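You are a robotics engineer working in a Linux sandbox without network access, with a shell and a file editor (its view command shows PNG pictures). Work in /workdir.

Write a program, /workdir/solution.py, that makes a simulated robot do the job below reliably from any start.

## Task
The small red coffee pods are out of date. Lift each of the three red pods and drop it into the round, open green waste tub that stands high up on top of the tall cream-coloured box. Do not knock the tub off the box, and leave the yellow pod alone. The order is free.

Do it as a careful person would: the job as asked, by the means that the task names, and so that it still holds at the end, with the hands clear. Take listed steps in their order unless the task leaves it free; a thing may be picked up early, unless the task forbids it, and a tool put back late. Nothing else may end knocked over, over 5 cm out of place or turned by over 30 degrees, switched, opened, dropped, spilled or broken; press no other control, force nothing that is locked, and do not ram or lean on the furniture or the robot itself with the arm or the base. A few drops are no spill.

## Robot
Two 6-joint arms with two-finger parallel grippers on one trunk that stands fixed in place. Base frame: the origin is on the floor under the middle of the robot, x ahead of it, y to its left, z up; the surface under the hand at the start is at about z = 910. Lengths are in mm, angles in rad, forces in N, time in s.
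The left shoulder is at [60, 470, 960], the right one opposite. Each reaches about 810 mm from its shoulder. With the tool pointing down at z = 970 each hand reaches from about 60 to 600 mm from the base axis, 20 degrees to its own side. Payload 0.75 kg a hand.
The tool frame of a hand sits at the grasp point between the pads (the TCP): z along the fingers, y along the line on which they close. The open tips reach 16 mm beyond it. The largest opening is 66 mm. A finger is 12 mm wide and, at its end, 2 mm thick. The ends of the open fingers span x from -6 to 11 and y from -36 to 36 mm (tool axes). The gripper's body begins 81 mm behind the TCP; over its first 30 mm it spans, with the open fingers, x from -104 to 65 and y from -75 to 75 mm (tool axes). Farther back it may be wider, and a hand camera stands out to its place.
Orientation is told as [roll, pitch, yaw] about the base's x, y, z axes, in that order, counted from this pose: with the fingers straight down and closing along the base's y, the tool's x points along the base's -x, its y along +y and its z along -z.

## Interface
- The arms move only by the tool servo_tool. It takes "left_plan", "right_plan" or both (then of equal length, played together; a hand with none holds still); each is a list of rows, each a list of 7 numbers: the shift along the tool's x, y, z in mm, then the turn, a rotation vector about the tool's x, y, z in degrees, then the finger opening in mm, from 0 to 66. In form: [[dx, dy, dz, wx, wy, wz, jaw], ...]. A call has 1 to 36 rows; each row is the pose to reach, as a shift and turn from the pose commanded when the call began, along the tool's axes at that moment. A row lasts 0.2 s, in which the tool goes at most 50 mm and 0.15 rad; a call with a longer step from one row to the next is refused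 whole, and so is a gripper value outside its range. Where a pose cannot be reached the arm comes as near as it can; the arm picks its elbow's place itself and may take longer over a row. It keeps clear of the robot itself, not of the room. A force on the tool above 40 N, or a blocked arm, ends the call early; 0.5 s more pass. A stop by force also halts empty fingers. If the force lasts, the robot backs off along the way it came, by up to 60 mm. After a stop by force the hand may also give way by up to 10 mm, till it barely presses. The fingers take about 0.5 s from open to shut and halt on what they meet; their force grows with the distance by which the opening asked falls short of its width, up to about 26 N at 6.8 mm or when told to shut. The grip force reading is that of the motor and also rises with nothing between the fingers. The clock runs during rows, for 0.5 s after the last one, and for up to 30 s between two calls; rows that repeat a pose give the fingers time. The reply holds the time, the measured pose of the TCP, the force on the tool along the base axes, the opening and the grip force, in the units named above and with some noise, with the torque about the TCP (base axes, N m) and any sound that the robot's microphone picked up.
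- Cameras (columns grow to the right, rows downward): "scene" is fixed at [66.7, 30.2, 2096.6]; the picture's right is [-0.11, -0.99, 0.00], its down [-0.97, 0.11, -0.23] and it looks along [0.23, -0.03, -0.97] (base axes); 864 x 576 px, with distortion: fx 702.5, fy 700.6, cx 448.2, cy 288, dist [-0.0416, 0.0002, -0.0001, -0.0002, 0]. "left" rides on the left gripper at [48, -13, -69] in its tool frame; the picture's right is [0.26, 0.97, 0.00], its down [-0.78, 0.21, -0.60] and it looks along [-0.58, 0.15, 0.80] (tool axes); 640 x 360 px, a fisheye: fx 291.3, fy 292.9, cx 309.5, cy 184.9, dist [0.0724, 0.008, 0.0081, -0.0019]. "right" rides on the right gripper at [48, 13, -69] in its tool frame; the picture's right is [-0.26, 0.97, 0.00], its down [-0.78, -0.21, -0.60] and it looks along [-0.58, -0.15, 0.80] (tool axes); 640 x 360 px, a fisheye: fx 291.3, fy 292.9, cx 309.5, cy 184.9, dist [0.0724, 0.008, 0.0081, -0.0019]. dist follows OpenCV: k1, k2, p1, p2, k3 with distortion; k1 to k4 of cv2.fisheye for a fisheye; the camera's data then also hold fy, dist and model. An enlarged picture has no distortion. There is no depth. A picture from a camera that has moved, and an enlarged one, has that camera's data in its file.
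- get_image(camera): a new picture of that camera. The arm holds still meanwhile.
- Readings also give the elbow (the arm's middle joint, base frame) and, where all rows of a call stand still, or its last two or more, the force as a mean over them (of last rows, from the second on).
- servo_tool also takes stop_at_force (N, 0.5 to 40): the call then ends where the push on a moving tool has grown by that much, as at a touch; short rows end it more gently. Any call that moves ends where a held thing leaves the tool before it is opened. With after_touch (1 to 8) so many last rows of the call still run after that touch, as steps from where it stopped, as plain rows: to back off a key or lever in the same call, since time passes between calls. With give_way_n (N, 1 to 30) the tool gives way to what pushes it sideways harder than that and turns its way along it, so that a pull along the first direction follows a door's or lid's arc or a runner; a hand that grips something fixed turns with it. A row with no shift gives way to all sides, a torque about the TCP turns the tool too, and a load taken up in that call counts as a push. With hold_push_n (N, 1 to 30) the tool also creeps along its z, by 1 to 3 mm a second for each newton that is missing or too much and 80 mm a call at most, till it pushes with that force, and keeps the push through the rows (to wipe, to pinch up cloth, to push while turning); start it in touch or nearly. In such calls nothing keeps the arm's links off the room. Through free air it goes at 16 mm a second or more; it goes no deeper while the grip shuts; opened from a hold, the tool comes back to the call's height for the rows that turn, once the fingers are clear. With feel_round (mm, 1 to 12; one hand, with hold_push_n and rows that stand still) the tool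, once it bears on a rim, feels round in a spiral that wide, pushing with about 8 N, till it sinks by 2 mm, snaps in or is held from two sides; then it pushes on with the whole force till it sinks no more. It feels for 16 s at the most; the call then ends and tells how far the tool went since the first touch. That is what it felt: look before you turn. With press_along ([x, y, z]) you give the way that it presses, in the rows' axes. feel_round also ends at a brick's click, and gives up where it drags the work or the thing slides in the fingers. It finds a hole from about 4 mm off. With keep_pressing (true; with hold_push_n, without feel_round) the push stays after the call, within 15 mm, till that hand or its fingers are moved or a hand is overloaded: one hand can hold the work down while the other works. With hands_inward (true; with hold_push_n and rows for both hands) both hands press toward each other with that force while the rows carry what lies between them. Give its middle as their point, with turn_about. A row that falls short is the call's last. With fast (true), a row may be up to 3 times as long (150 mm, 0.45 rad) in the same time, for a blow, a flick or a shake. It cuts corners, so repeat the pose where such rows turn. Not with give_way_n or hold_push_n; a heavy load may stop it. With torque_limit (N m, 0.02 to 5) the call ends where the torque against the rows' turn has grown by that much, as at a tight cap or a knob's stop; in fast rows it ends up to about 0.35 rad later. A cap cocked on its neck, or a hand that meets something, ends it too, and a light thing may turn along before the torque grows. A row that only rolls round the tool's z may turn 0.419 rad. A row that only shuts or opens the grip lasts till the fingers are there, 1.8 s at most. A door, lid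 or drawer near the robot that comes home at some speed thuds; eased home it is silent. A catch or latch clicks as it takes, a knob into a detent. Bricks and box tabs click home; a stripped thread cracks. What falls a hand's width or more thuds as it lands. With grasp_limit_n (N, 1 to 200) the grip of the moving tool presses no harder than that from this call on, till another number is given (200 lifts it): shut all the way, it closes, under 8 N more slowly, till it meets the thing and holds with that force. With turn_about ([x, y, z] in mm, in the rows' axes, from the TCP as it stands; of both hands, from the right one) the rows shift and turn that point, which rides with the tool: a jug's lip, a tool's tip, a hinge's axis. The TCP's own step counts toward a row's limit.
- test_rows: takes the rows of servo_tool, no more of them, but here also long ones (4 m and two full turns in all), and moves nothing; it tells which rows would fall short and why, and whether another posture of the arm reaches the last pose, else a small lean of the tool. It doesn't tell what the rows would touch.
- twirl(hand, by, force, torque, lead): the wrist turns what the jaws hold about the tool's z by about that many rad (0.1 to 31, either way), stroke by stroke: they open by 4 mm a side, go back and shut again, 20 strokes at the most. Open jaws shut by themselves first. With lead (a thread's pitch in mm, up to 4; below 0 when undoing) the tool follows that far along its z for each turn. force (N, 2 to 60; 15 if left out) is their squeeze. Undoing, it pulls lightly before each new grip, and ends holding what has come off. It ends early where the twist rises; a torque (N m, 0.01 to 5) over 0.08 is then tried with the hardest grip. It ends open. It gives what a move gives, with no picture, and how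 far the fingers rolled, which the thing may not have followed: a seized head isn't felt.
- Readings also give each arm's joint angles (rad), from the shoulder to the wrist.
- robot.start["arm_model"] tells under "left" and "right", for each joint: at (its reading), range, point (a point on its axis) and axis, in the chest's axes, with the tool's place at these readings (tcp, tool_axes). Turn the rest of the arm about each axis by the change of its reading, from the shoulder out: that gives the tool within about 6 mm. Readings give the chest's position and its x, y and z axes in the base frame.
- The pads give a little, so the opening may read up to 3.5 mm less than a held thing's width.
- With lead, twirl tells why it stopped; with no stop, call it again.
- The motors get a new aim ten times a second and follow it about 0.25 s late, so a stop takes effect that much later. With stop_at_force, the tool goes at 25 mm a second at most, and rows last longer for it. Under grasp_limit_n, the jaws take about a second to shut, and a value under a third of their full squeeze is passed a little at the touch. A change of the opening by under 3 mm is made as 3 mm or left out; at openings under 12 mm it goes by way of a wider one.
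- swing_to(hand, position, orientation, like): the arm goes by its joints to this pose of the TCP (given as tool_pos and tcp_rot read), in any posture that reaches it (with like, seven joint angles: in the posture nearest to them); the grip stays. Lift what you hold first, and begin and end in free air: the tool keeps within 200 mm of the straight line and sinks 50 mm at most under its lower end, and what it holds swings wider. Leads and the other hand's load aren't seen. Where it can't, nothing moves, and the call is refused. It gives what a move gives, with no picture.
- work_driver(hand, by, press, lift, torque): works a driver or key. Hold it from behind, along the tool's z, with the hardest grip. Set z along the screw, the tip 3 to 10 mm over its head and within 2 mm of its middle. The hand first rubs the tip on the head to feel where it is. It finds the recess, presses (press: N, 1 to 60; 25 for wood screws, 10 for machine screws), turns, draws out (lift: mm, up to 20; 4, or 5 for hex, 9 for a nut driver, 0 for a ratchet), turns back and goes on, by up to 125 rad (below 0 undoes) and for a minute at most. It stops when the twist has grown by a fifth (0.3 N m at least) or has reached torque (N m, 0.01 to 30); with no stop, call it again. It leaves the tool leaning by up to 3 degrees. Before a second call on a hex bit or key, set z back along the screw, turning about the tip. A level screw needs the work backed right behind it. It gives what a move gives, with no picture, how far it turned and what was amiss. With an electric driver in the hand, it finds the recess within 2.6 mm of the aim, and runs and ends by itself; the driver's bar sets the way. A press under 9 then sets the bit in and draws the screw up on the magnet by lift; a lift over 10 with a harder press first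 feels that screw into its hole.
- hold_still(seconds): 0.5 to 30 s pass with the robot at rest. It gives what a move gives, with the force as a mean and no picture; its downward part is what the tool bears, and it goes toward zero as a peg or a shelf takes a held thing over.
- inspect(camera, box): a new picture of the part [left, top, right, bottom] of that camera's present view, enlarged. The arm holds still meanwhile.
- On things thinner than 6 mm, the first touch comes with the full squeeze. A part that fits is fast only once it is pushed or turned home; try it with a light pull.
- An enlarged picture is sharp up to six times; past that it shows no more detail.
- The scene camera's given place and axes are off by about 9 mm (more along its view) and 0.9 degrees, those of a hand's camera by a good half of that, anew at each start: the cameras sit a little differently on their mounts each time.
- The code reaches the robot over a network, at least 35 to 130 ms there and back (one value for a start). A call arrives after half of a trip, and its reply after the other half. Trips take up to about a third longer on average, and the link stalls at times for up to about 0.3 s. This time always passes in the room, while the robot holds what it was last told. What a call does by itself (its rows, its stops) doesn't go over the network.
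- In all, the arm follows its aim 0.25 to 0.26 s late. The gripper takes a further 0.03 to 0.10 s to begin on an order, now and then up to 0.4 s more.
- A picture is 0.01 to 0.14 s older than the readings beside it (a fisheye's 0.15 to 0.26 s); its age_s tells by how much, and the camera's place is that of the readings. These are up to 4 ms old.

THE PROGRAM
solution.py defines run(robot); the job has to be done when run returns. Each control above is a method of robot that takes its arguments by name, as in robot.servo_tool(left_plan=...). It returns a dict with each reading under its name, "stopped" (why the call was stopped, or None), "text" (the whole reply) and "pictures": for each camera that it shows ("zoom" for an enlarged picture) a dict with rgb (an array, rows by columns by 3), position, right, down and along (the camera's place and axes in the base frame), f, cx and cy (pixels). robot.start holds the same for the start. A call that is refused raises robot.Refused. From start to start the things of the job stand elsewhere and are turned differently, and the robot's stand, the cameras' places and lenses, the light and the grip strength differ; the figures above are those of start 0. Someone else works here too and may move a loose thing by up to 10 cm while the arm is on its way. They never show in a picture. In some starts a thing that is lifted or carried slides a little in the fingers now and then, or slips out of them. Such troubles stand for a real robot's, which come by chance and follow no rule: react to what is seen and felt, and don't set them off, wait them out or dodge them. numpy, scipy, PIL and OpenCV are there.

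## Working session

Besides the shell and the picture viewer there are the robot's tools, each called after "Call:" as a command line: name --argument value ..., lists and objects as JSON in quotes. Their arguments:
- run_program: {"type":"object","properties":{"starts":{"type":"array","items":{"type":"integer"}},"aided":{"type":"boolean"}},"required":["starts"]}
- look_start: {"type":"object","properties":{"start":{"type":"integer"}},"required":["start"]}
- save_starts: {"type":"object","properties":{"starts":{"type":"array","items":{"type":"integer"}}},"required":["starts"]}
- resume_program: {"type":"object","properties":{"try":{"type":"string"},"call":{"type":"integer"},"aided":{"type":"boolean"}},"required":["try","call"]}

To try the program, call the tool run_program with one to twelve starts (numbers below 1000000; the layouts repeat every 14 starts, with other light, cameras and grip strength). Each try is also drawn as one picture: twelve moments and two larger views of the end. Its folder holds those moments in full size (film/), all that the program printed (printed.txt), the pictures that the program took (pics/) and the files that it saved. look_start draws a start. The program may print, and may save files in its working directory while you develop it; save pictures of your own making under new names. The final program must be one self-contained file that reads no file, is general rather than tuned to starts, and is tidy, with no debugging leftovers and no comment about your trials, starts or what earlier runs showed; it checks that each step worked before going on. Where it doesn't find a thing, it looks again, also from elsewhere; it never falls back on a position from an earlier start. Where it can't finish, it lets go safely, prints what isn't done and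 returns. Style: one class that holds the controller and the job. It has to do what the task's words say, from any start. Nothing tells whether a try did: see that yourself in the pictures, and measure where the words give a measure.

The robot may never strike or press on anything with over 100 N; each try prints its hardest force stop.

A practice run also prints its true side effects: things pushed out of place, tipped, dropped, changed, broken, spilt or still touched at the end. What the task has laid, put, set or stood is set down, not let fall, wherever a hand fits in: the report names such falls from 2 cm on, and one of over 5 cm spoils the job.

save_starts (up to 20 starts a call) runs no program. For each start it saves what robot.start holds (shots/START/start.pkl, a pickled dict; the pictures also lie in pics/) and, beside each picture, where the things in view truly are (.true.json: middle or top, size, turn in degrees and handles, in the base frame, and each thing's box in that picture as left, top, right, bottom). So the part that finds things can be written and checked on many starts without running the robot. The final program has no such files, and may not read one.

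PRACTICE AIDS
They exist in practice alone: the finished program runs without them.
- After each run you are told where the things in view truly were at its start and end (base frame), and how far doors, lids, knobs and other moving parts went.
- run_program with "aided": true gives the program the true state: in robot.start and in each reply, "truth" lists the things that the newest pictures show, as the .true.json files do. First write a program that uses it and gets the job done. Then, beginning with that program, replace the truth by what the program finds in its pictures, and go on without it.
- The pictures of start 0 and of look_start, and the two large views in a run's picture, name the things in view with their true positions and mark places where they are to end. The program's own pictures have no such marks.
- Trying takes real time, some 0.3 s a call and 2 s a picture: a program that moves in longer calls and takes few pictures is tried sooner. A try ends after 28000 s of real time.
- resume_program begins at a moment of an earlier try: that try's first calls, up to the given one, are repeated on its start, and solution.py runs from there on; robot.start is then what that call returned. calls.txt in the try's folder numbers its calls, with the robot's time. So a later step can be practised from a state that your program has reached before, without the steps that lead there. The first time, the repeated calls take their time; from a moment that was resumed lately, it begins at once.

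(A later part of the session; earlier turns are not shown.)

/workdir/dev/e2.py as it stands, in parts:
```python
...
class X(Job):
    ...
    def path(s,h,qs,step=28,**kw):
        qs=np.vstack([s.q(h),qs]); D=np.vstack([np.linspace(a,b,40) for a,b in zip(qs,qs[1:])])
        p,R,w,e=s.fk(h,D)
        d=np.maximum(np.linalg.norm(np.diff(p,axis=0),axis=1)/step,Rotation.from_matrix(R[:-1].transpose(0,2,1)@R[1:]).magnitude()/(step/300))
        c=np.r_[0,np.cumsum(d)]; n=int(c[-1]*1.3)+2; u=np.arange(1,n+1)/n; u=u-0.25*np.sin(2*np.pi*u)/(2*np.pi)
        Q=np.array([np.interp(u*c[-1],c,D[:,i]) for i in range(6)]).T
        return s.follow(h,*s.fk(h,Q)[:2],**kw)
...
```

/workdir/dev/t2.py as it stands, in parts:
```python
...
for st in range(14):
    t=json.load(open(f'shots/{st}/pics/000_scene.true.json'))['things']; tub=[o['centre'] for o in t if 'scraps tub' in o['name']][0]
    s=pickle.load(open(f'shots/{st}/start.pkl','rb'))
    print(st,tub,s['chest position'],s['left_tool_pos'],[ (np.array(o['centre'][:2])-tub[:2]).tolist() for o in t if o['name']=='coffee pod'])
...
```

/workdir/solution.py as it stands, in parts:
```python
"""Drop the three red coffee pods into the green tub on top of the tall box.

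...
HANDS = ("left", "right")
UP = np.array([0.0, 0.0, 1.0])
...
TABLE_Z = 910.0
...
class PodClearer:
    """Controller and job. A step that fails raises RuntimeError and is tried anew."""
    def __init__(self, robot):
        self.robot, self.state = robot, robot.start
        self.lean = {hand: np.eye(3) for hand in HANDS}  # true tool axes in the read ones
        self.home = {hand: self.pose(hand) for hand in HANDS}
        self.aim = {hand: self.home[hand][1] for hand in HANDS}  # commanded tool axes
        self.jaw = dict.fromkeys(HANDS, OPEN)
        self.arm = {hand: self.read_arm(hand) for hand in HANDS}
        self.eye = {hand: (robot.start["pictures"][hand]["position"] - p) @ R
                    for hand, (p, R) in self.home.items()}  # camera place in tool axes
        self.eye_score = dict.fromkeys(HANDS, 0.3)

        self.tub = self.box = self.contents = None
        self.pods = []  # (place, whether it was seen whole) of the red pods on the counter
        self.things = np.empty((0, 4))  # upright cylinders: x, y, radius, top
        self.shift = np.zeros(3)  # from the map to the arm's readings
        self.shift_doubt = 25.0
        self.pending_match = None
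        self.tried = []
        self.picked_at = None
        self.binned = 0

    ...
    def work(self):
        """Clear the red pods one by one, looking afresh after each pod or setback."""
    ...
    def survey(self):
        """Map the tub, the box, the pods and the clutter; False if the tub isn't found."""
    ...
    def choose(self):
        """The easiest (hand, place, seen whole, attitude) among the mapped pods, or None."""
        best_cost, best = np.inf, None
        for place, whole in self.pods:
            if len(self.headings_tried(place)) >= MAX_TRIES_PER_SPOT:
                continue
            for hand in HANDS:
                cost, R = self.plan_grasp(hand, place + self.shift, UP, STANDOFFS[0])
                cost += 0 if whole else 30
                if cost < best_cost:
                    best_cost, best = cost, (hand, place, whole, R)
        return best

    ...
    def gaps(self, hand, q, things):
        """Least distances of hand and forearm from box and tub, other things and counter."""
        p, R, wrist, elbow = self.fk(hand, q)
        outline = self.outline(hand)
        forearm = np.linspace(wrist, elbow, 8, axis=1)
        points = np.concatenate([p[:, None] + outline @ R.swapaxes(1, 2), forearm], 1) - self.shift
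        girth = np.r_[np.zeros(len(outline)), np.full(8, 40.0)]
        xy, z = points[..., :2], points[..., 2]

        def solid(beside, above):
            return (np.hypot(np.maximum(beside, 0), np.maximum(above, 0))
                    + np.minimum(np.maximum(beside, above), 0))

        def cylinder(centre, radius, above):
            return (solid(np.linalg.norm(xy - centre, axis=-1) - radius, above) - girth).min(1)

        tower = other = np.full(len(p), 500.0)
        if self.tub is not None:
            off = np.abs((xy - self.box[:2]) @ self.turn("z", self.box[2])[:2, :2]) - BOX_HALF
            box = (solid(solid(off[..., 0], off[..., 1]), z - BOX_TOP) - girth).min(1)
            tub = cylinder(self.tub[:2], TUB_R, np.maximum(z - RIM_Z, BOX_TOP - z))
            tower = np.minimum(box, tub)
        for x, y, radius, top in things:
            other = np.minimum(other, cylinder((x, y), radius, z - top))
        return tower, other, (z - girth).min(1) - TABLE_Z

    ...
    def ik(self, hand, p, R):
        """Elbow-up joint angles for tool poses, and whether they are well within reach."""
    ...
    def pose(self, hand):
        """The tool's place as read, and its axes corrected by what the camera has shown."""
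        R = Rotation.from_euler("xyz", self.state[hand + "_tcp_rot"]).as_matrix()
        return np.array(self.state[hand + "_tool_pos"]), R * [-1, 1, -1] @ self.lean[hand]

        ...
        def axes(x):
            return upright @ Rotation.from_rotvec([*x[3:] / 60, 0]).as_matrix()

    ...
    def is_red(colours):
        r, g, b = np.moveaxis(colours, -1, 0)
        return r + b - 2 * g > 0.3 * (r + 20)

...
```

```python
            if np.linalg.norm(self.pose(hand)[0] - p) < wanted:
                return
            self.move(hand, (p, R))
        if np.linalg.norm(self.pose(hand)[0] - p) > allowed:
            raise RuntimeError("the hand does not get to its place")

    def follow(self, hand, places, axes, pace):
        """Play a dense path from the present pose, easing in and out, at most pace mm a row."""
        turns = Rotation.from_matrix(axes[1:] @ axes[:-1].swapaxes(1, 2)).magnitude()
        steps = np.maximum(np.linalg.norm(np.diff(places, axis=0), axis=1), 300 * turns)
        way = np.r_[0, np.cumsum(steps)]
        u = np.linspace(0, 1, int(1.3 * way[-1] / pace) + 3)
        marks = np.searchsorted(way, way[-1] * (u - np.sin(2 * np.pi * u) / (8 * np.pi)))
        marks = np.r_[marks, marks[-1], marks[-1]].clip(0, len(way) - 1)
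        for first in range(0, len(marks) - 1, 28):
            origin, part = marks[first], marks[first + 1:first + 29]
            turn = Rotation.from_matrix(axes[part] @ axes[origin].T)
            aim, self.aim[hand] = self.aim[hand], turn[-1].as_matrix() @ self.aim[hand]
            self.servo(hand, np.c_[(places[part] - places[origin]) @ aim,
                                   turn.as_rotvec(degrees=True) @ aim])

    def set_jaw(self, hand, width):
        self.jaw[hand] = width
        self.servo(hand, np.zeros((4, 6)))

    def servo(self, hand, rows):
        plan = np.c_[rows, np.full(len(rows), self.jaw[hand])].tolist()
        limit = {"grasp_limit_n": GRIP_FORCE} if not rows.any() and not self.jaw[hand] else {}
        self.state = self.robot.servo_tool(**{hand + "_plan": plan}, **limit)
        read = self.pose(hand)[1] @ self.lean[hand].T
        if self.state["stopped"] or Rotation.from_matrix(read @ self.aim[hand].T).magnitude() > 0.1:
            self.aim[hand] = read
            raise RuntimeError(self.state["stopped"] or "the arm fell short")

    # --------------------------------------------------- seeing the whole counter

    def scene_picture(self):
        return self.robot.get_image(camera="scene")["pictures"]["scene"]

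    def find_tub(self, picture, least_score):
        """The middle of a round rim of the tub's size with a dark green inside, or None."""
        view = self.plan_view(picture, RIM_Z)
        gx, gy = np.gradient(np.log(np.nan_to_num(view) + 30), axis=(0, 1))
        edges = ((gx + 1j * gy) ** 2).sum(-1)
        edges /= np.abs(edges) + 0.06 ** 2
        cells = self.disc_cells(TUB_R + 6, flat=False) @ [1, 1j, 0]
        band = np.exp(-((np.abs(cells) - TUB_R + 1) / 2.5) ** 2)
        band = band / band.sum() * np.exp(2j * np.angle(cells))
        rim = self.correlate(edges.real, band.real) + self.correlate(edges.imag, band.imag)
        green = self.coverage(self.is_green(view) | self.is_red(view), TUB_R - 5)
        dark = self.coverage(view[..., 1] < 90, TUB_R - 5)
        score = rim * green * np.minimum(dark / 0.3, 1)
        best = np.unravel_index(score.argmax(), score.shape)
        return np.r_[PLAN[best], RIM_Z] if score[best] > least_score else None

    def find_box(self, picture):
        """x, y and turn of the box under the tub, from its outline against the redder wood."""
        foot = np.c_[BOX_HALF * [[1, 1], [-1, 1], [-1, -1], [1, -1]], np.full(4, TABLE_Z)]
        top = foot + (BOX_TOP - TABLE_Z) * UP
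        edges = self.lines(np.vstack([foot, foot, top]),
                           np.vstack([np.roll(foot, -1, 0), top, np.roll(top, -1, 0)]))
        offsets = np.arange(-9, 10, 3)
        trials = self.grid(self.tub[0] + offsets, self.tub[1] + offsets,
                           np.radians(np.arange(-90, 90, 3)))
        R, centre = self.turn("z", trials[:, 2]), trials * [1, 1, 0]
        eye = (picture["position"] - centre)[:, None] @ R
        facing = 1 * (((eye - foot) * np.roll(self.circle(4), -1, 0)).sum(-1) > 0)
        outward = np.c_[facing, np.roll(facing, 1, 1) - facing, 1 - facing]
        pixels = self.project(picture, self.placed(edges, R, centre))
        inner, outer = self.either_side(self.smooth(picture, 0.7), pixels, 1.5)
        step = np.nan_to_num(np.log((outer + 30) / (inner + 30))) * outward[..., None, None]
        step[self.is_green(inner) | self.is_green(outer)] = 0
        contrast = (np.abs(np.tanh(step.mean(-1) / 0.12).mean(2))
                    + np.tanh((step[..., 1] - step[..., 0]) / 0.04).mean(2))
        length = np.linalg.norm(pixels[:, :, -1] - pixels[:, :, 0], axis=-1)
        return trials[(contrast * length).sum(1).argmax()]

    def find_things(self, picture):
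        """The red pods, the yellow pods and the green clutter on the counter round the box."""
        rim = self.tub + (TUB_R + 3) * self.circle(24)
        tub = self.project(picture, np.vstack([rim, rim - (RIM_Z - BOX_TOP) * UP]))
        rgb = cv2.fillConvexPoly(np.array(picture["rgb"], np.uint8, order="C"),
                                 cv2.convexHull(tub.astype(np.int32)), (128, 128, 128))
        view = self.plan_view(dict(picture, rgb=rgb), TABLE_Z + 4)
        near = np.linalg.norm(PLAN - self.tub[:2], axis=-1) < 360

        clutter, eye = [], picture["position"]
        green = self.is_green(view) & (view[..., 2] < 0.7 * view[..., 1] - 6)
        green = cv2.morphologyEx(green.astype(np.uint8), cv2.MORPH_OPEN, np.ones((3, 3)))
        for contour in cv2.findContours(green, cv2.RETR_EXTERNAL, cv2.CHAIN_APPROX_NONE)[0]:
            middle, size, _ = cv2.minAreaRect(contour)
            narrow, wide = CELL * np.sort(size)
            if narrow > 30 and wide < 2.2 * narrow:
                rise = 0.6 * min(narrow, 260)  # a thing is taken to be about as tall as wide
                nearer = 1 - 0.7 * rise / (eye[2] - TABLE_Z)
                centre = PLAN[0, 0] + CELL * np.array(middle[::-1])
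                clutter.append([*(eye[:2] + nearer * (centre - eye[:2])),
                                nearer * (narrow + wide) / 4, TABLE_Z + rise])
        return (self.find_pods(self.is_red(view) & near, 0.2),
                self.find_pods(self.is_yellow(view) & near, 0.45), clutter)

    def find_pods(self, mask, least_fill):
        """(place, whether seen whole) of each pod-sized patch in a mask of the plan view."""
        pods, rest = [], mask.copy()
        for _ in range(10):
            fill = self.coverage(rest, POD_R)
            best = np.unravel_index(fill.argmax(), fill.shape)
            if fill[best] < least_fill:
                break
            distance = np.linalg.norm(PLAN - PLAN[best], axis=-1)
            patch = distance < POD_R + 4
            around = mask[~patch & (distance < POD_R + 12)].mean()
            if around < 0.4:
                pods.append((np.r_[PLAN[patch & rest].mean(0), TABLE_Z + GRIP_HEIGHT],
                             fill[best] > 0.8 and around < 0.08))
            rest &= ~patch
        return pods

    def tub_contents(self, picture):
        """The colours seen through the tub's opening, over a disc halfway down in it."""
        cells = self.tub + self.disc_cells(TUB_R) - 45 * UP
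        eye = picture["position"]
        crossing = eye + (cells - eye) * ((RIM_Z - eye[2]) / (cells[:, 2:] - eye[2]))
        through = np.linalg.norm(crossing - self.tub, axis=1) < TUB_R - TUB_WALL
        colours = self.sample(self.smooth(picture, 0.7), self.project(picture, cells)[None])[0]
        return colours * through[:, None]

    def gained_pod(self, before, after):
        """Whether red shows in the tub where there was none, or a clearly brighter red."""
        new = self.is_red(after) & (~self.is_red(before) | (after[:, 0] > 1.4 * before[:, 0]))
        return new.sum() * CELL ** 2 > 0.1 * np.pi * POD_R ** 2

    # ------------------------------------------------- seeing with a hand camera

    def hand_picture(self, hand, close_up=False):
        """A picture from a hand camera, placed by the corrected pose of the hand."""
        if close_up:
            picture = self.robot.inspect(camera=hand, box=FINGERTIP_VIEW)["pictures"]["zoom"]
        else:
            picture = self.robot.get_image(camera=hand)["pictures"][hand]
        p, R = self.pose(hand)
        axes = {key: picture[key] @ R @ self.lean[hand].T for key in ("right", "down", "along")}
        if close_up:
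            self.locate_eye(hand, dict(picture, position=self.eye[hand], **axes))
        return dict(picture, position=p + R @ self.eye[hand],
                    **{key: R @ axis for key, axis in axes.items()})

    def locate_eye(self, hand, picture):
        """Correct the camera's place on its mount by the dark outline of the fingertips."""
        half = self.state[hand + "_grip_width"] / 2
        edges = self.lines([[-15.5, half + 3.6, -20], [-2.5, half, 16], [7.5, half + 2.1, 16]],
                           [[-2.5, half, 16], [7.5, half, 16], [14.3, half + 18.3, -20]])
        edges = np.vstack([edges, edges[:, ::-1] * [1, -1, 1]])

        def score(shifts, progress):
            width = 16 * 0.1 ** progress
            inner, outer = self.either_side(np.log(self.smooth(picture, width / 2) + 20),
                                            self.project(picture, edges - shifts[:, None, None]),
                                            width)
            return np.nan_to_num(np.tanh((outer - inner).mean(-1) / 0.7)).mean((1, 2))

        shift, quality = self.optimise(score, [4, 4, 4], 8, 1200)
        if quality > self.eye_score[hand]:
            self.eye[hand], self.eye_score[hand] = self.eye[hand] + shift, quality

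    def sight_pod(self, hand, expected, axis, tolerance, first_look=False):
        """Where to grip the red pod near the expected place, and its axis, from its outline.

        At the first look, a pod that stands upright also shows how the hand truly leans.
        """
        picture = self.hand_picture(hand, close_up=True)
        red = self.is_red(self.smooth(picture, 1.0)).astype(np.uint8)
        eye, middle = picture["position"], expected - (GRIP_HEIGHT - 12) * UP
        scale = np.linalg.norm(middle - eye) / picture["f"]  # mm a pixel
        pixel = self.project(picture, middle)
        outlines = [contour[:, 0] for contour in
                    cv2.findContours(red, cv2.RETR_EXTERNAL, cv2.CHAIN_APPROX_NONE)[0]
                    if cv2.contourArea(contour) * scale ** 2 > 250]
        outline = min(outlines, key=lambda line: np.linalg.norm(line - pixel, axis=1).mean(),
                      default=np.empty((0, 2)))
        outline = outline[np.linalg.norm(outline - pixel, axis=1) * scale < 26 + tolerance]
        if len(outline) < 60:
            raise RuntimeError("the hand camera shows no red pod at the expected place")

        rays = (np.c_[(outline - [picture["cx"], picture["cy"]]) / picture["f"],
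                      np.ones(len(outline))] @ self.camera_axes(picture))[::len(outline) // 160 + 1]
        sight = rays.mean(0) / np.linalg.norm(rays.mean(0))
        on_sight = eye + sight * (middle[2] - eye[2]) / sight[2]
        guesses = [(on_sight, axis), (middle, axis)]
        if first_look:
            guesses += [(on_sight, 0.96 * side - 0.28 * UP) for side in self.circle(8)]
        best = (0, None, None)
        for guess in guesses:
            match, centre, found = self.fit_pod(eye, rays, *guess)
            if found @ guess[1] < (0.985 if guess[1][2] > 0.7 else 0.8):
                match -= 0.25
            best = max(best, (match, centre, found), key=lambda fit: fit[0])
            if match > 0.9 and not guess[1][2] < 0.7 < axis[2]:
                break
        match, centre, axis = best
        if match < 0.55:
            raise RuntimeError("the red thing before the hand does not look like a pod")

        if first_look and match > 0.8 and axis[2] > 0.985:
            p, R = self.pose(hand)
            level = self.swing(axis, UP)
            self.lean[hand] = self.lean[hand] @ R.T @ level @ R
            centre, axis = p + level @ (centre - p), UP
        lowest = min(height * axis[2] - radius * np.hypot(*axis[:2]) * (abs(axis[2]) < 0.9)
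                     for radius, height in POD_PROFILE)
        pod = centre + (lowest + GRIP_HEIGHT) * UP
        if np.linalg.norm(pod - expected) > tolerance:
            raise RuntimeError("the pod is not where it was")
        return pod, axis

    def fit_pod(self, eye, rays, centre, axis):
        """Fit the pod's shape to the rays along its outline: share matched, centre and axis."""
        frame = self.swing(UP, (centre - eye) / np.linalg.norm(centre - eye))
        seen = rays @ frame
        seen = seen[:, :2] / seen[:, 2:]
        ring = self.circle(60)
        shape = np.vstack([radius * ring + height * UP for radius, height in POD_PROFILE])
        upright, extents = self.swing(UP, axis), seen @ ring[:, :2].T

        def axes(x):
            return upright @ Rotation.from_rotvec([*x[3:] / 60, 0]).as_matrix()

        def beyond(x):
            """How far each seen point lies outside the silhouette, in each direction."""
            points = (shape @ axes(x).T + centre + x[:3] - eye) @ frame
            support = ((points[:, :2] / points[:, 2:]) @ ring[:, :2].T).max(0)
            return (extents - support) * np.linalg.norm(centre + x[:3] - eye)

        x = np.zeros(5)
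        for stiffness, slack in ((3.0, 2.0), (0.1, 0.4)):
            x = least_squares(lambda x: np.r_[beyond(x).max(1), stiffness * x[3:]], x,
                              loss="cauchy", f_scale=slack, max_nfev=25).x
        off = beyond(x)
        close = off[np.abs(off.max(1)) < 0.7]
        match = np.mean(close.max(0) > -0.7) if len(close) else 0.0
        return match - np.median(np.abs(off.max(1)).clip(0, 0.3)) / 3, centre + x[:3], axes(x)[:, 2]

    def sight_tub(self, hand):
        """Check that a red pod is in the fingers and tie the map to the rim seen before them."""
        picture = self.hand_picture(hand)
        p, R = self.pose(hand)
        between = self.project(picture, p + (GRIP_POINT + self.disc_cells(14)) @ R.T)
        if self.is_red(self.sample(self.smooth(picture, 1.0), between[None])).mean() < 0.2:
            raise RuntimeError("no red pod shows between the fingers")

        centre = self.tub + self.shift
        view = picture["position"] - centre
        ring = self.circle(60) @ self.turn("z", np.arctan2(view[1], view[0])).T
        radius = np.where(ring @ view > TUB_R, TUB_R - TUB_WALL, TUB_R)  # near side: inner edge
        graze = np.arccos(min(1, (TUB_R + 4) / np.hypot(*view[:2])))
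        sides = self.turn("z", np.array([graze, -graze])) @ ring[0]
        walls = self.lines(TUB_R * sides, TUB_FOOT_R * sides - (RIM_Z - BOX_TOP) * UP)
        edges = np.vstack([(radius[:, None] * ring).reshape(6, 10, 3), [walls[0, ::-1], walls[1]]])
        spread = np.array([10, 10, 8, 0.04, 0.04])

        def score(x, progress):
            width = 6 * 0.2 ** progress
            tilt = Rotation.from_rotvec(np.c_[x[:, 3:], np.zeros(len(x))]).as_matrix()
            pixels = self.project(picture, self.placed(edges, tilt, centre + x[:, :3]))
            outer, inner = self.either_side(self.smooth(picture, width / 2), pixels, width)
            step = np.tanh(np.linalg.norm(np.log((inner + 20) / (outer + 20)), axis=-1) / 0.35)
            step = np.where(self.is_green(inner) & ~self.is_red(outer), np.nan_to_num(step), 0)
            return step.mean((1, 2)) - 0.004 * ((x / spread) ** 2).sum(1)

        x, quality = self.optimise(score, spread, 12, 2000)
        if quality < 0.15 or np.linalg.norm(x[:3]) > 30:
            raise RuntimeError("the hand camera does not show the tub at the expected place")
        self.shift = self.shift + x[:3]

    # ------------------------------------------------------------ picture helpers

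    @staticmethod
    def camera_axes(picture):
        return np.array([picture["right"], picture["down"], picture["along"]])

    def project(self, picture, points):
        local = (points - picture["position"]) @ self.camera_axes(picture).T
        xy, depth, k = local[..., :2], local[..., 2:], picture.get("dist")
        if picture.get("model") == "fisheye":
            radius = np.linalg.norm(xy, axis=-1, keepdims=True) + 1e-9
            angle = np.arctan2(radius, depth)
            xy = xy / radius * angle * np.polyval([*k[::-1], 1], angle ** 2)
        else:
            xy = xy / np.maximum(depth, 1)
            if k is not None:
                xy = xy * np.polyval([k[4], k[1], k[0], 1], (xy ** 2).sum(-1, keepdims=True))
        return xy * [picture["f"], picture.get("fy", picture["f"])] + [picture["cx"], picture["cy"]]

    def plan_view(self, picture, z):
        """The picture laid onto the level plane at height z."""
        plane = np.dstack([PLAN, np.full(PLAN.shape[:2], z)])
        return self.sample(self.smooth(picture, 0.7), self.project(picture, plane))

    def either_side(self, image, pixels, width):
        """The colours on the two sides of curves given as (trial, curve, point, 2) pixels."""
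        tangent = np.gradient(pixels, axis=-2)
        normal = tangent[..., ::-1] * [width, -width]
        normal /= np.linalg.norm(tangent, axis=-1, keepdims=True) + 1e-9
        return [self.sample(image, (pixels + sign * normal).reshape(len(pixels), -1, 2))
                .reshape(*pixels.shape[:-1], 3) for sign in (-1, 1)]

    def coverage(self, mask, radius):
        """The share of a disc round each cell of the plan view that the mask covers."""
        disc = np.linalg.norm(self.disc_cells(radius, flat=False), axis=-1) < radius
        return self.correlate(mask, disc / disc.sum())

    @staticmethod
    def correlate(image, kernel):
        return cv2.filter2D(image.astype(np.float32), -1, np.ascontiguousarray(kernel))

    @staticmethod
    def smooth(picture, sigma):
        return cv2.GaussianBlur(picture["rgb"].astype(np.float32), (0, 0), sigma)

    @staticmethod
    def sample(image, pixels):
        return cv2.remap(image, pixels.astype(np.float32), None, cv2.INTER_LINEAR,
                         borderValue=(np.nan,) * 3)

    @staticmethod
    def is_red(colours):
        r, g, b = np.moveaxis(colours, -1, 0)
        return r + b - 2 * g > 0.3 * (r + 20)

    @staticmethod
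    def is_green(colours):
        r, g, b = np.moveaxis(colours, -1, 0)
        return (2 * g - r - b > 0.27 * (g + 20)) & (g > 0.9 * r)

    @staticmethod
    def is_yellow(colours):
        r, g, b = np.moveaxis(colours, -1, 0)
        return (g - b > 0.5 * (g + 20)) & (r > 1.05 * g) & (g > 0.55 * r)

    # ----------------------------------------------------------- geometry helpers

    @staticmethod
    def optimise(score, spread, rounds, size):
        """The best vector near zero and its score, by breeding from the best random trials."""
        random = np.random.default_rng(0)
        trials = random.normal(size=(size, len(spread))) * spread
        trials[0] = 0
        for progress in np.linspace(0, 1, rounds):
            scores = score(trials, progress)
            best = trials[np.argsort(-scores)[:size // 15]]
            trials = best[np.arange(size) % len(best)]
            trials[len(best):] += random.multivariate_normal(
                np.zeros(len(spread)), 0.5 * np.cov(best.T), size - len(best))
        return best[0], scores.max()

    @staticmethod
    def turn(axis, angles):
        vectors = np.multiply.outer(angles, np.eye(3)["xyz".index(axis)])
        return Rotation.from_rotvec(vectors).as_matrix()

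    @staticmethod
    def swing(a, b):
        """The shortest rotation that takes unit vector a to unit vector b."""
        cross = np.cross(a, b)
        sine = np.linalg.norm(cross)
        return Rotation.from_rotvec(cross * np.arctan2(sine, a @ b) / (sine + 1e-12)).as_matrix()

    @staticmethod
    def placed(curves, R, origins):
        """Copies of the curves, one for each rotation and origin."""
        return curves @ R.swapaxes(1, 2)[:, None] + origins[:, None, None]

    @staticmethod
    def grid(*axes):
        return np.stack(np.meshgrid(*axes, indexing="ij"), -1).reshape(-1, len(axes))

    @staticmethod
    def lines(starts, ends):
        return np.linspace(starts, ends, 12, axis=1)[:, 1:-1]

    @staticmethod
    def circle(count):
        angles = np.linspace(0, 2 * np.pi, count, endpoint=False)
        return np.c_[np.cos(angles), np.sin(angles), np.zeros(count)]

    def disc_cells(self, radius, flat=True):
        """Level cells round the origin: a list of those within radius, or their whole square."""
        steps = CELL * np.arange(-(radius // CELL), radius // CELL + 1)
        cells = self.grid(steps, steps, [0.0])
        if flat:
            return cells[np.linalg.norm(cells, axis=1) < radius]
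        return cells.reshape(len(steps), len(steps), 3)


def run(robot):
    PodClearer(robot).work()
```

```text
Existing file was successfully overwritten at /workdir/solution.py
```

```bash
cd /workdir && cat > dev/ts.py <<'E'
import sys,json,pickle,time; sys.path.insert(0,'.')
from solution import *
np.set_printoptions(precision=1,suppress=True,linewidth=220)
class Rb:
    Refused=ValueError
    def get_image(s,camera): return s.start
for st in range(int(sys.argv[1]),int(sys.argv[2])):
    rb=Rb(); rb.start=pickle.load(open(f'shots/{st}/start.pkl','rb')); j=PodClearer(rb)
    t=json.load(open(f'shots/{st}/pics/000_scene.true.json'))['things']; tub=np.array([o for o in t if 'scraps tub' in o['name']][0]['centre'][:2])
    pods=[np.array(o['centre'][:2]) for o in t if o['name']=='coffee pod' and np.abs(np.array(o['centre'][:2])-tub-[80,140]).max()>3]
    t0=time.time(); assert j.survey(); t1=time.time(); c=j.choose(); e=j.tub[:2]-tub
    s=''
    for p,w in j.pods:
        d=[np.linalg.norm(p[:2]-q-e) for q in pods]; k=np.argmin(d); s+=f' {(p[:2]-pods[k]-e).round().astype(int)}{"" if w else "?"}'
    th=j.things[len(j.pods):]-[*j.tub[:2],0,910]
    print(st,'%.1f %.1f'%(t1-t0,time.time()-t1),(j.box[:2]-j.tub[:2]).astype(int),np.degrees(j.box[2]).round(),s,c[0],' '.join(str(x.round().astype(int).tolist()).replace(' ','') for x in th))
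E
python dev/ts.py 0 60
```

```text
0 0.4 0.4 [-6  0] 0.0  [-4  0] [-4  1] [-3  1] left [78,139,18,27] [153,60,43,47] [151,-118,52,56] [15,-427,102,105] [-13,-188,53,57]
1 0.3 0.4 [0 0] 0.0  [0 1] [-1  0] [-2 -1] left [76,139,18,27] [159,60,40,39] [150,-116,51,56] [33,-393,105,112] [-13,-187,52,57]
2 0.3 0.3 [-3  0] 0.0  [-2  0] [-4  0] [-4 -1] left [75,140,18,27] [161,61,40,39] [156,-112,46,40] [2,-188,52,57]
3 0.3 0.4 [-6  0] 0.0  [-5 -1] [-6  0] [-6  0] right [75,139,18,27] [149,61,44,50] [149,-118,52,57] [29,-425,106,115] [-15,-190,53,58]
4 0.3 0.3 [0 3] 3.0  [1 1] [1 1] [0 1] left [80,141,18,27] [165,61,40,39] [155,-117,51,56] [31,-396,105,111] [-8,-189,52,57]
5 0.4 0.4 [-3 -3] 0.0  [-2 -4] [-2 -3] [-1 -3] left [76,135,18,27] [157,58,42,44] [160,-114,52,56] [-2,-186,53,57] [32,-412,112,133]
6 0.3 0.3 [-3  0] 0.0  [ 1 -1] [1 1] [-3 -3] right [77,135,18,27] [151,57,43,47] [147,-114,51,55] [16,-422,104,111] [-15,-181,52,57]
7 0.3 0.4 [-3 -3] 0.0  [-4 -2] [-2 -1] [-2 -2] right [80,138,18,27] [182,61,42,38] [149,-129,54,59] [62,-390,104,110] [-16,-200,53,58]
8 0.4 0.3 [ 0 -3] 0.0  [-5 -3] [-5 -2] [-2 -4] left [75,139,18,27] [154,-114,52,56] [152,63,44,49] [35,-414,90,75] [-9,-188,53,58]
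9 0.3 0.4 [-3  3] 3.0  [-2  5] [-2  3] [-3  4] left [78,146,18,27] [152,68,43,49] [151,-110,52,57] [26,-406,100,95] [-15,-183,53,57]
10 0.3 0.4 [0 0] 0.0  [0 1] [-2  2] [-1  1] left [81,142,18,27] [155,64,45,51] [170,-125,51,53] [31,-417,90,74] [-13,-181,53,59] [-209,153,24,28]
11 0.3 0.4 [0 0] 0.0  [0 1] [-1  0] [-3  0] left [76,139,18,27] [160,61,40,41] [153,-112,51,55] [43,-431,119,145] [-8,-183,52,56]
12 0.3 0.2 [ 0 -3] 0.0  [ 4 -3] [ 1 -2] [ 3 -4] left [83,135,18,27] [166,54,42,41] [159,-127,47,43] [5,-197,53,58] [25,-417,118,155]
13 0.3 0.4 [0 3] 0.0  [1 2] [3 2] [0 2] left [80,142,18,27] [161,65,42,43] [165,-107,52,56] [4,-179,53,57] [39,-402,107,118]
14 0.3 0.3 [-3  0] -3.0  [-4  4] [-3  2] [-6  1] left [76,140,18,27] [149,60,44,49] [148,-115,52,56] [21,-399,106,113] [-17,-185,53,57]
15 0.2 0.3 [-3 -3] -3.0  [-5 -1] [-4 -1] [-4  0] left [78,137,18,27] [152,59,44,50] [150,-119,52,57] [18,-440,112,118] [-17,-190,53,58]
16 0.3 0.3 [ 3 -6] 0.0  [ 2 -3] [ 3 -6] [ 1 -7] left [80,132,18,27] [163,53,40,40] [157,-117,50,56] [-6,-187,51,56] [24,-399,95,87]
17 0.3 0.3 [0 0] 0.0  [-4  1] [-1  2] [-3  2] left [81,141,18,27] [166,60,40,40] [170,-118,52,56] [6,-189,52,58] [31,-423,120,156]
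18 0.2 0.2 [0 3] 0.0  [1 5] [-1  6] [1 6] left [82,143,18,27] [163,61,42,43] [158,-116,52,57] [-9,-184,53,58] [33,-406,111,132]
19 0.2 0.3 [0 0] -3.0  [1 2] [-1  3] [-1  3] left [83,141,18,27] [161,74,38,43] [148,-122,53,58] [43,-397,109,118] [-20,-191,54,59]
20 0.2 0.2 [0 0] 0.0  [4 0] [4 0] [ 5 -1] right [85,138,18,27] [169,58,40,40] [166,-121,49,47] [4,-192,53,57] [14,-431,113,125]
21 0.2 0.3 [-3  0] 0.0  [-2  1] [-1  2] [-2  2] right [81,141,18,27] [165,59,41,41] [156,-118,52,57] [65,-385,95,87] [-12,-190,53,58]
22 0.2 0.2 [0 0] 0.0  [1 1] [1 1] [1 1] left [81,140,18,27] [155,61,43,48] [150,-120,52,56] [35,-394,106,114] [-13,-190,52,56]
23 0.3 0.3 [0 0] 0.0  [0 1] [ 0 -1] [-1  0] left [80,141,18,27] [165,61,41,42] [165,-113,52,57] [-1,-186,53,58]
24 0.2 0.3 [0 0] 0.0  [ 0 -1] [ 1 -1] [ 1 -1] left [82,139,18,27] [161,61,43,47] [163,-116,53,58] [27,-404,88,76] [-5,-188,54,59]
25 0.3 0.3 [0 0] 0.0  [0 4] [-2  4] [3 2] left [84,140,18,27] [164,59,43,44] [164,-114,53,58] [-2,-181,53,57] [21,-418,111,128]
26 0.2 0.2 [0 3] 3.0  [0 2] [1 0] [0 1] left [80,139,18,27] [163,66,37,41] [146,-115,51,56] [35,-427,114,142] [-17,-185,52,57]
27 0.3 0.3 [-6  3] 3.0  [-5  2] [-6  2] [-6  2] left [73,141,18,27] [151,63,42,46] [151,-111,52,56] [-11,-185,53,57] [58,-398,104,114]
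28 0.2 0.3 [-3  0] 0.0  [ 0 -1] [-4  2] [-1  2] left [81,140,18,27] [153,61,44,51] [146,-121,51,58] [24,-421,101,96] [-19,-187,53,58]
29 0.3 0.3 [-3 -3] 0.0  [-5 -2] [-4 -2] [-4 -3] left [76,135,18,27] [158,56,41,42] [162,-119,52,56] [-1,-188,54,58] [22,-447,122,156]
30 0.2 0.3 [3 0] 0.0  [7 3] [7 3] [-2  2]? left [87,142,18,27] [170,61,41,41] [161,-115,45,38] [12,-186,53,58] [28,-404,113,137]
31 0.3 0.3 [-3  3] 0.0  [-2  5] [-1  4] [-2  3] left [77,142,18,27] [156,62,40,42] [154,-108,50,56] [-10,-178,51,56] [10,-421,102,104]
32 0.2 0.3 [0 3] 0.0  [0 3] [-2  2] [-2  4] left [76,144,18,27] [153,66,43,47] [154,-107,52,56] [21,-417,101,102] [-7,-180,52,56]
33 0.2 0.3 [0 0] 0.0  [-4 -2] [-3 -1] [-4  0] left [76,141,18,27] [154,61,44,47] [156,-117,52,56] [35,-432,115,142] [-5,-194,53,58]
34 0.2 0.3 [-3  0] 0.0  [-4  0] [-4  0] [-6  0] left [74,139,18,27] [154,61,41,44] [151,-112,51,55] [32,-430,112,131] [-11,-184,52,56]
35 0.3 0.4 [-3  3] 0.0  [-1  7] [-2  6] [-1  6] right [82,145,18,27] [155,66,44,49] [152,-113,52,57] [24,-398,103,103] [-14,-183,53,57]
36 0.2 0.2 [0 0] 0.0  [3 0] [ 1 -4] [ 2 -3] left [80,134,18,27] [151,58,43,50] [146,-116,50,55] [27,-397,99,96] [-16,-182,52,56]
37 0.2 0.3 [-3  0] -3.0  [1 6] [-2  8] [0 8] left [83,145,18,27] [153,66,44,52] [145,-116,51,58] [20,-407,102,98] [-21,-182,53,57]
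38 0.2 0.4 [3 0] 0.0  [-1 -1] [0 0] [ 0 -1] left [81,139,18,27] [157,58,44,47] [156,-122,53,58] [80,-380,97,87] [-8,-194,53,58] [-195,-3,42,34]
39 0.2 0.3 [-3  0] -3.0  [-4  3] [-3  2] [-3  0] left [76,137,18,27] [148,58,42,47] [144,-119,51,55] [20,-422,108,121] [-18,-187,52,56]
40 0.2 0.2 [ 0 -6] 0.0  [-1 -2] [ 1 -2] [ 1 -3] left [81,137,18,27] [161,58,43,44] [163,-114,52,56] [-4,-184,53,58] [30,-419,107,114]
41 0.2 0.3 [-3  0] -3.0  [-1  2] [-2  2] [-2  2] left [79,141,18,27] [153,62,44,50] [149,-118,52,57] [41,-396,109,120] [-16,-188,54,59]
42 0.3 0.3 [-3  0] 0.0  [-5 -3] [-3 -3] [-6  3]? left [74,139,18,27] [150,61,43,48] [149,-119,52,56] [39,-405,114,137] [-13,-194,53,57]
43 0.3 0.3 [0 3] 0.0  [-1  8] [-2  8] [0 7] left [79,143,18,27] [155,64,43,46] [153,-110,51,56] [-10,-179,52,56] [7,-408,99,97]
44 0.3 0.3 [0 0] -3.0  [-2  4] [0 4] [-1  4] left [81,143,18,27] [155,63,43,48] [153,-116,52,57] [26,-407,90,85] [-14,-186,53,58]
45 0.3 0.3 [-3  3] 0.0  [-2  4] [-2  4] [-2  4] left [79,142,18,27] [152,61,44,48] [148,-119,52,56] [26,-420,110,127] [-15,-188,53,57]
46 0.3 0.3 [-3 -3] 0.0  [-5 -2] [-5 -2] [-5 -2] left [75,137,18,27] [148,61,44,50] [146,-116,52,57] [-17,-185,53,58]
47 0.3 0.3 [0 3] 0.0  [-1  3] [-1  4] [-1  3] left [79,143,18,27] [157,65,44,48] [156,-110,53,58] [-8,-180,54,59] [23,-420,110,124]
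48 0.3 0.3 [-3 -3] 0.0  [-4 -4] [-5 -2] [-4 -4] right [75,138,18,27] [160,59,39,39] [164,-112,51,56] [0,-185,52,57] [36,-414,110,130]
49 0.3 0.3 [ 0 -3] -3.0  [-2 -5] [-3 -6] [-2 -5] right [79,133,18,27] [171,52,42,38] [153,-132,53,58] [79,-378,91,83] [-12,-203,53,58]
50 0.2 0.3 [0 0] 0.0  [-3  0] [-2 -1] [-2 -1] left [78,142,18,27] [169,-108,51,53] [162,64,42,42] [9,-180,53,58] [7,-390,90,74]
51 0.3 0.3 [-6  0] 0.0  [-4  1] [-4  3] [-3  3] left [77,140,18,27] [150,61,44,49] [148,-112,52,57] [12,-403,89,72] [-17,-184,53,57]
52 0.3 0.4 [-3  0] 0.0  [0 2] [0 1] [-1  1] left [79,140,18,27] [163,60,40,39] [165,-110,52,57] [0,-179,52,57] [29,-405,107,120]
53 0.3 0.3 [-3  3] 0.0  [-3  5] [-3  5] [-3  8] left [79,149,18,27] [165,69,40,41] [153,-110,52,58] [36,-431,117,143] [-13,-184,52,58]
54 0.2 0.2 [0 0] 3.0  [ 1 -2] [2 1] [3 1] left [85,139,18,27] [165,58,43,46] [164,-123,53,58] [-4,-193,53,59] [17,-437,107,114]
55 0.3 0.3 [-3 -3] 0.0  [-2 -3] [-2 -2] [-2 -3] left [78,135,18,27] [163,56,39,39] [165,-119,51,57] [-1,-191,52,57] [34,-401,102,106]
56 0.2 0.3 [ 3 -3] -3.0  [ 1 -4] [4 0] [ 4 -4] left [81,135,18,27] [153,59,43,50] [149,-117,51,56] [34,-399,107,118] [-12,-185,52,57]
57 0.3 0.3 [0 0] 0.0  [-3  4] [0 4] [-2  4] left [84,141,18,27] [157,62,44,51] [150,-117,52,58] [22,-443,113,123] [-16,-183,53,58]
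58 0.2 0.3 [-3  0] 0.0  [-3 -1] [-6  1] [-6  0] left [74,141,18,27] [155,64,43,46] [159,-108,52,57] [-5,-181,52,57] [28,-402,101,97]
59 0.2 0.3 [ 0 -3] -3.0  [ 2 -1] [ 3 -3] [ 2 -3] left [82,134,18,27] [157,53,42,45] [153,-126,52,56] [24,-429,113,137] [-10,-195,53,57]
```

```bash
cd /workdir && python - <<'E'
s=open('solution.py').read()
s=s.replace("""                cost += 0 if whole else 30
""","""                across = (place - self.tub)[1] * self.home[hand][0][1] < 0
                cost += 30 * (not whole) + 15 * (across + (hand not in self.practised))
""")
s=s.replace("""        self.eye_score = dict.fromkeys(HANDS, 0.3)
""","""        self.eye_score = dict.fromkeys(HANDS, 0.3)
        self.practised = set()  # the hands whose lean has been measured
""")
s=s.replace("""            centre, axis = p + level @ (centre - p), UP
""","""            self.practised.add(hand)
            centre, axis = p + level @ (centre - p), UP
""")
s=s.replace("rise = 0.6 * min(narrow, 260)  # a thing is taken to be about as tall as wide","rise = np.interp(wide, [140, 200], [35, 185])  # large things are taken to be tall")
s=s.replace("nearer = 1 - 0.7 * rise","nearer = 1 - 0.6 * rise")
s=s.replace("""        tower = other = np.full(len(p), 500.0)
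        if self.tub is not None:
""","""        tower = other = np.full(len(p), 500.0)
        ground = TABLE_Z  # rises away from the box, where unmapped things may stand
        if self.tub is not None:
            ground += np.interp(np.linalg.norm(xy - self.tub[:2], axis=-1), [300, 450], [0, 170])
""")
s=s.replace("(z - girth).min(1) - TABLE_Z","(z - girth - ground).min(1)")
open('solution.py','w').write(s)
E
cp solution.py dev/main.py
cat > dev/dbg.py <<'E'


import time
np.set_printoptions(precision=1, suppress=True, linewidth=220)
def deg(R): return Rotation.from_matrix(R).as_rotvec(degrees=True)
class Dbg(PodClearer):
    def follow(s, hand, places, axes, pace):
        try: super().follow(hand, places, axes, pace)
        finally:
            p, R = s.pose(hand); q = s.ik(hand, p, R)[0]
            print('   t', s.state['time_s'], hand[0], 'to', places[-1], 'err', p - places[-1], deg(R @ axes[-1].T), 'F', s.state[hand + '_wrist_force'], 'w', s.state[hand + '_grip_width'], 'gaps', np.array(s.gaps(hand, q, s.things)).ravel(), 'q3 %.2f' % q[0, 2])
    def set_jaw(s, hand, w):
        super().set_jaw(hand, w); print('   jaw', w, s.state[hand + '_grip_width'], s.state[hand + '_finger_force'])
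    def fit_pod(s, *a):
        r = super().fit_pod(*a); print('     fit %.2f' % r[0], r[1], r[2] * 57.3); return r
    def sight_pod(s, hand, e, *a):
        r = super().sight_pod(hand, e, *a); print('  pod', r[0], 'dev', r[0] - e, 'lean', deg(s.lean[hand]), 'eye', s.eye[hand], '%.2f' % s.eye_score[hand]); return r
    def optimise(s, score, spread, *a):
        r = PodClearer.optimise(score, spread, *a)
        if len(spread) == 5: print('  rim', r[0][:3], r[0][3:] * 57.3, '%.2f' % r[1], 'shift', s.shift)
        return r
    def survey(s):
        r = super().survey(); print('SURVEY', s.tub, s.box * [1, 1, 57.3], [(p[:2], bool(w)) for p, w in s.pods], 'shift', s.shift, 'red', s.is_red(s.contents).sum() * 4); return r
    def pick(s, hand, place, whole, R):
        print('PICK', hand, place, 'heading %.0f tilt %.0f' % (np.degrees(np.arctan2(R[1, 2], R[0, 2])), np.degrees(np.arccos(-R[2, 2])))); super().pick(hand, place, whole, R)
def run(robot):
    Dbg(robot).work()
E
cat dev/main.py dev/dbg.py > solution.py; python dev/ts.py 0 14 | cut -c1-150
```

```text
0 0.3 0.4 [-6  0] 0.0  [-4  0] [-4  1] [-3  1] left [78,139,18,27] [158,60,43,35] [158,-121,53,35] [4,-411,98,185] [-8,-192,53,35]
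1 0.3 0.4 [0 0] 0.0  [0 1] [-1  0] [-2 -1] left [76,139,18,27] [163,60,40,35] [158,-118,52,35] [20,-382,102,185] [-6,-190,53,35]
2 0.3 0.3 [-3  0] 0.0  [-2  0] [-4  0] [-4 -1] left [75,140,18,27] [161,61,40,35] [157,-112,46,35] [2,-191,53,35]
3 0.3 0.4 [-6  0] 0.0  [-5 -1] [-6  0] [-6  0] right [75,139,18,27] [156,62,44,35] [159,-120,53,35] [16,-412,103,185] [-8,-194,54,35]
4 0.3 0.3 [0 3] 3.0  [1 1] [1 1] [0 1] left [80,141,18,27] [168,61,40,35] [164,-119,52,35] [19,-384,102,185] [-3,-192,53,35]
5 0.2 0.3 [-3 -3] 0.0  [-2 -4] [-2 -3] [-1 -3] left [76,135,18,27] [159,57,43,35] [164,-119,53,35] [-1,-192,54,35] [30,-402,110,185]
6 0.3 0.4 [-3  0] 0.0  [ 1 -1] [1 1] [-3 -3] right [77,135,18,27] [156,56,43,35] [154,-118,52,35] [5,-404,101,185] [-9,-187,53,35]
7 0.3 0.4 [-3 -3] 0.0  [-4 -2] [-2 -1] [-2 -2] right [80,138,18,27] [185,62,43,35] [160,-129,54,35] [46,-383,101,185] [-8,-200,54,35]
8 0.2 0.2 [ 0 -3] 0.0  [-5 -3] [-5 -2] [-2 -4] left [75,139,18,27] [164,-118,53,35] [159,62,44,35] [10,-384,85,185] [-1,-193,54,35]
9 0.2 0.3 [-3  3] 3.0  [-2  5] [-2  3] [-3  4] left [78,146,18,27] [159,68,44,35] [161,-113,53,35] [8,-388,96,185] [-8,-187,54,35]
10 0.2 0.4 [0 0] 0.0  [0 1] [-2  2] [-1  1] left [81,142,18,27] [163,61,45,35] [179,-131,52,35] [5,-380,85,185] [-5,-189,54,35] [-209,153,24,35]
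11 0.3 0.4 [0 0] 0.0  [0 1] [-1  0] [-3  0] left [76,139,18,27] [163,61,40,35] [160,-115,52,35] [40,-427,118,185] [-3,-187,53,35]
12 0.3 0.2 [ 0 -3] 0.0  [ 4 -3] [ 1 -2] [ 3 -4] left [83,135,18,27] [166,55,42,35] [159,-127,48,35] [4,-198,54,35] [25,-416,118,185]
13 0.3 0.3 [0 3] 0.0  [1 2] [3 2] [0 2] left [80,142,18,27] [163,64,42,35] [169,-112,53,35] [5,-186,53,35] [36,-387,104,185]
```

Call:
run_program --starts '[4]'

```text
start 4: the program ran to its end; ended at 131 s after 60 calls; force stops 0; side effects: none; picture: runs/006_start4/film.png
truly, at the start (base frame, mm): coffee pod middle [378.0, -33.0, 923.0], turned 61.0 degrees; food scraps tub middle [500.0, -60.0, 1120.0], turned 180.0 degrees; coffee pod middle [493.0, 43.0, 923.0], turned 94.0 degrees; coffee pod middle [408.0, 88.0, 923.0], turned -134.0 degrees; salad spinner crank middle [521.0, -490.0, 1061.0], turned to -0.0 degrees (shut 0.0, open 360.0); salad spinner lid middle [530.0, -489.0, 1045.0], turned to -0.0 degrees (shut 0.0, open 100.0); salad spinner basket middle [530.0, -490.0, 957.0], turned to 0.0 degrees (shut 0.0, open 360.0); salad spinner middle [530.0, -490.0, 973.0], turned -180.0 degrees; lettuce leaf middle [503.0, -257.0, 911.0], its own corners [[553.0, -222.0, 911.0], [518.0, -197.0, 911.0], [439.0, -274.0, 911.0], [509.0, -321.0, 912.0]], 100% lying open
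truly, at the end (base frame, mm): coffee pod middle [489.0, -74.0, 1102.0], turned 40.0 degrees; food scraps tub middle [500.0, -60.0, 1120.0], turned 180.0 degrees; coffee pod middle [498.0, -37.0, 1103.0], turned 160.0 degrees; coffee pod middle [522.0, -61.0, 1102.0], turned -69.0 degrees; salad spinner crank middle [521.0, -490.0, 1061.0], turned to -0.0 degrees (shut 0.0, open 360.0); salad spinner lid middle [530.0, -489.0, 1045.0], turned to -0.0 degrees (shut 0.0, open 100.0); salad spinner basket middle [530.0, -490.0, 957.0], turned to 0.0 degrees (shut 0.0, open 360.0); salad spinner middle [530.0, -490.0, 973.0], turned -180.0 degrees; lettuce leaf middle [503.0, -257.0, 911.0], its own corners [[553.0, -222.0, 911.0], [518.0, -197.0, 911.0], [439.0, -274.0, 911.0], [509.0, -321.0, 912.0]], 100% lying open
truly, parts that move: salad spinner crank turns from 0 (shut) to 360 (open) degrees: -0 at the start, -0 to -0 on the way, -0 at the end; salad spinner lid turns from 0 (shut) to 100 (open) degrees: -0 at the start, -0 to -0 on the way, -0 at the end; salad spinner basket turns from 0 (shut) to 360 (open) degrees: 0 at the start, 0 to 0 on the way, 0 at the end
0.75
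   t 88.4 l to [ 300.5  469.8 1158.2] err [ 0.9  9.3 26.8] [-0.3 -2.2  0.5] F [11.5, -0.8, 9.4] w 56.3 gaps [458.6 488.8  90.7] q3 1.48
Pod 2 is in the tub.
SURVEY [ 510.  -64. 1155.] [510. -64.   0.] [(array([503.3,  40.2]), True)] shift [-10.6   2.7  -2.1] red 1660
PICK left [503.3  40.2 926.5] heading -83 tilt 40
   t 94.1 l to [ 479.9  139.7 1044.7] err [-7.6  3.4 -1.7] [0.6 0.1 0.4] F [-10.2, 6.9, -1.9] w 56.3 gaps [139.9 122.2  98.3] q3 1.39
     fit 0.96 [490.1  35.7 926. ] [ 1.3  0.1 57.3]
  pod [492.6  36.  930.7] dev [-0.  -6.9  6.3] lean [-0.3 -0.2 -0.1] eye [ 50.8 -14.1 -82.1] 0.77
   t 97.4 l to [487.9  72.3 978.2] err [ 2.1  2.2 -0.1] [-0.1 -0.  -0.1] F [-14.8, 10.1, -0.5] w 56.3 gaps [73.  31.7 45.9] q3 1.26
     fit 0.96 [494.   40.4 925.2] [ 0.   1.7 57.3]
  pod [494.   40.4 929.7] dev [ 1.4  4.5 -1. ] lean [-0.3 -0.2 -0.1] eye [ 50.8 -14.1 -82.1] 0.77
   t 99.7 l to [492.6  51.3 946.6] err [ 0.7  0.1 -0.9] [ 0.1  0.1 -0.3] F [-15.1, 11.9, 0.0] w 56.3 gaps [49.1  7.5 13.4] q3 1.21
     fit 0.96 [494.4  41.9 925.1] [-0.6  2.2 57.3]
  pod [494.4  41.9 929.6] dev [ 0.4  1.4 -0.1] lean [-0.3 -0.2 -0.1] eye [ 50.8 -14.1 -82.1] 0.77
   t 101.6 l to [494.3  43.1 935. ] err [-0.5 -1.2  0.6] [-0.2 -0.2  0.1] F [-9.3, 7.9, 2.3] w 56.3 gaps [40.7  8.1  3.3] q3 1.21
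   jaw 0.0 28.3 8.7
   t 107.5 l to [493.4  40.8 995. ] err [ -0.1  -0.8 -25.2] [1.3 1.8 0.2] F [-0.1, 0.5, -7.9] w 28.3 gaps [34.1 39.6 29.8] q3 1.08
   t 112.4 l to [ 439.6    2.7 1222. ] err [ 6.  -9.6  2.8] [ 1.4 -1.3  0.2] F [3.9, -3.0, -3.2] w 28.3 gaps [ 47.4 288.3  84.8] q3 0.70
   t 114.1 l to [ 439.6    2.7 1222. ] err [-0.9 -2.   4.2] [ 0.1 -0.4 -0.1] F [17.1, -21.2, 14.1] w 28.3 gaps [ 54.1 290.2  95.3] q3 0.80
  rim [ 5.1  5.6 -6. ] [-0.5 -1.3] 0.44 shift [-10.6  -4.2   4.2]
   t 118.0 l to [ 492.8  -50.4 1193.3] err [-6.8  8.1 15.3] [-1.2 -0.7 -0.3] F [-15.3, 16.3, -10.8] w 28.3 gaps [ 34.9 269.9  85.1] q3 0.88
   t 119.6 l to [ 492.8  -50.4 1193.3] err [1.5 0.8 1.3] [-0.2 -0.3  0.2] F [-17.8, 19.1, -12.5] w 28.3 gaps [ 20.7 256.8  75.6] q3 0.84
   jaw 56.0 56.3 0.0
   t 125.3 l to [ 439.6    2.7 1237. ] err [  7.4  -7.1 -22.5] [1.5 1.2 0.4] F [1.8, 0.2, -8.4] w 56.3 gaps [ 52.  285.6  91.2] q3 0.73
   t 131.2 l to [ 300.5  469.8 1158.2] err [-2.3  8.3 26.6] [-0.6 -2.7  0.3] F [9.5, 0.6, 7.1] w 56.3 gaps [462.2 500.   90. ] q3 1.49
Pod 3 is in the tub.
SURVEY [ 510.  -64. 1155.] [510. -64.   0.] [] shift [-5.5  1.4 -1.8] red 2388
Done: the three red pods are in the tub.
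```

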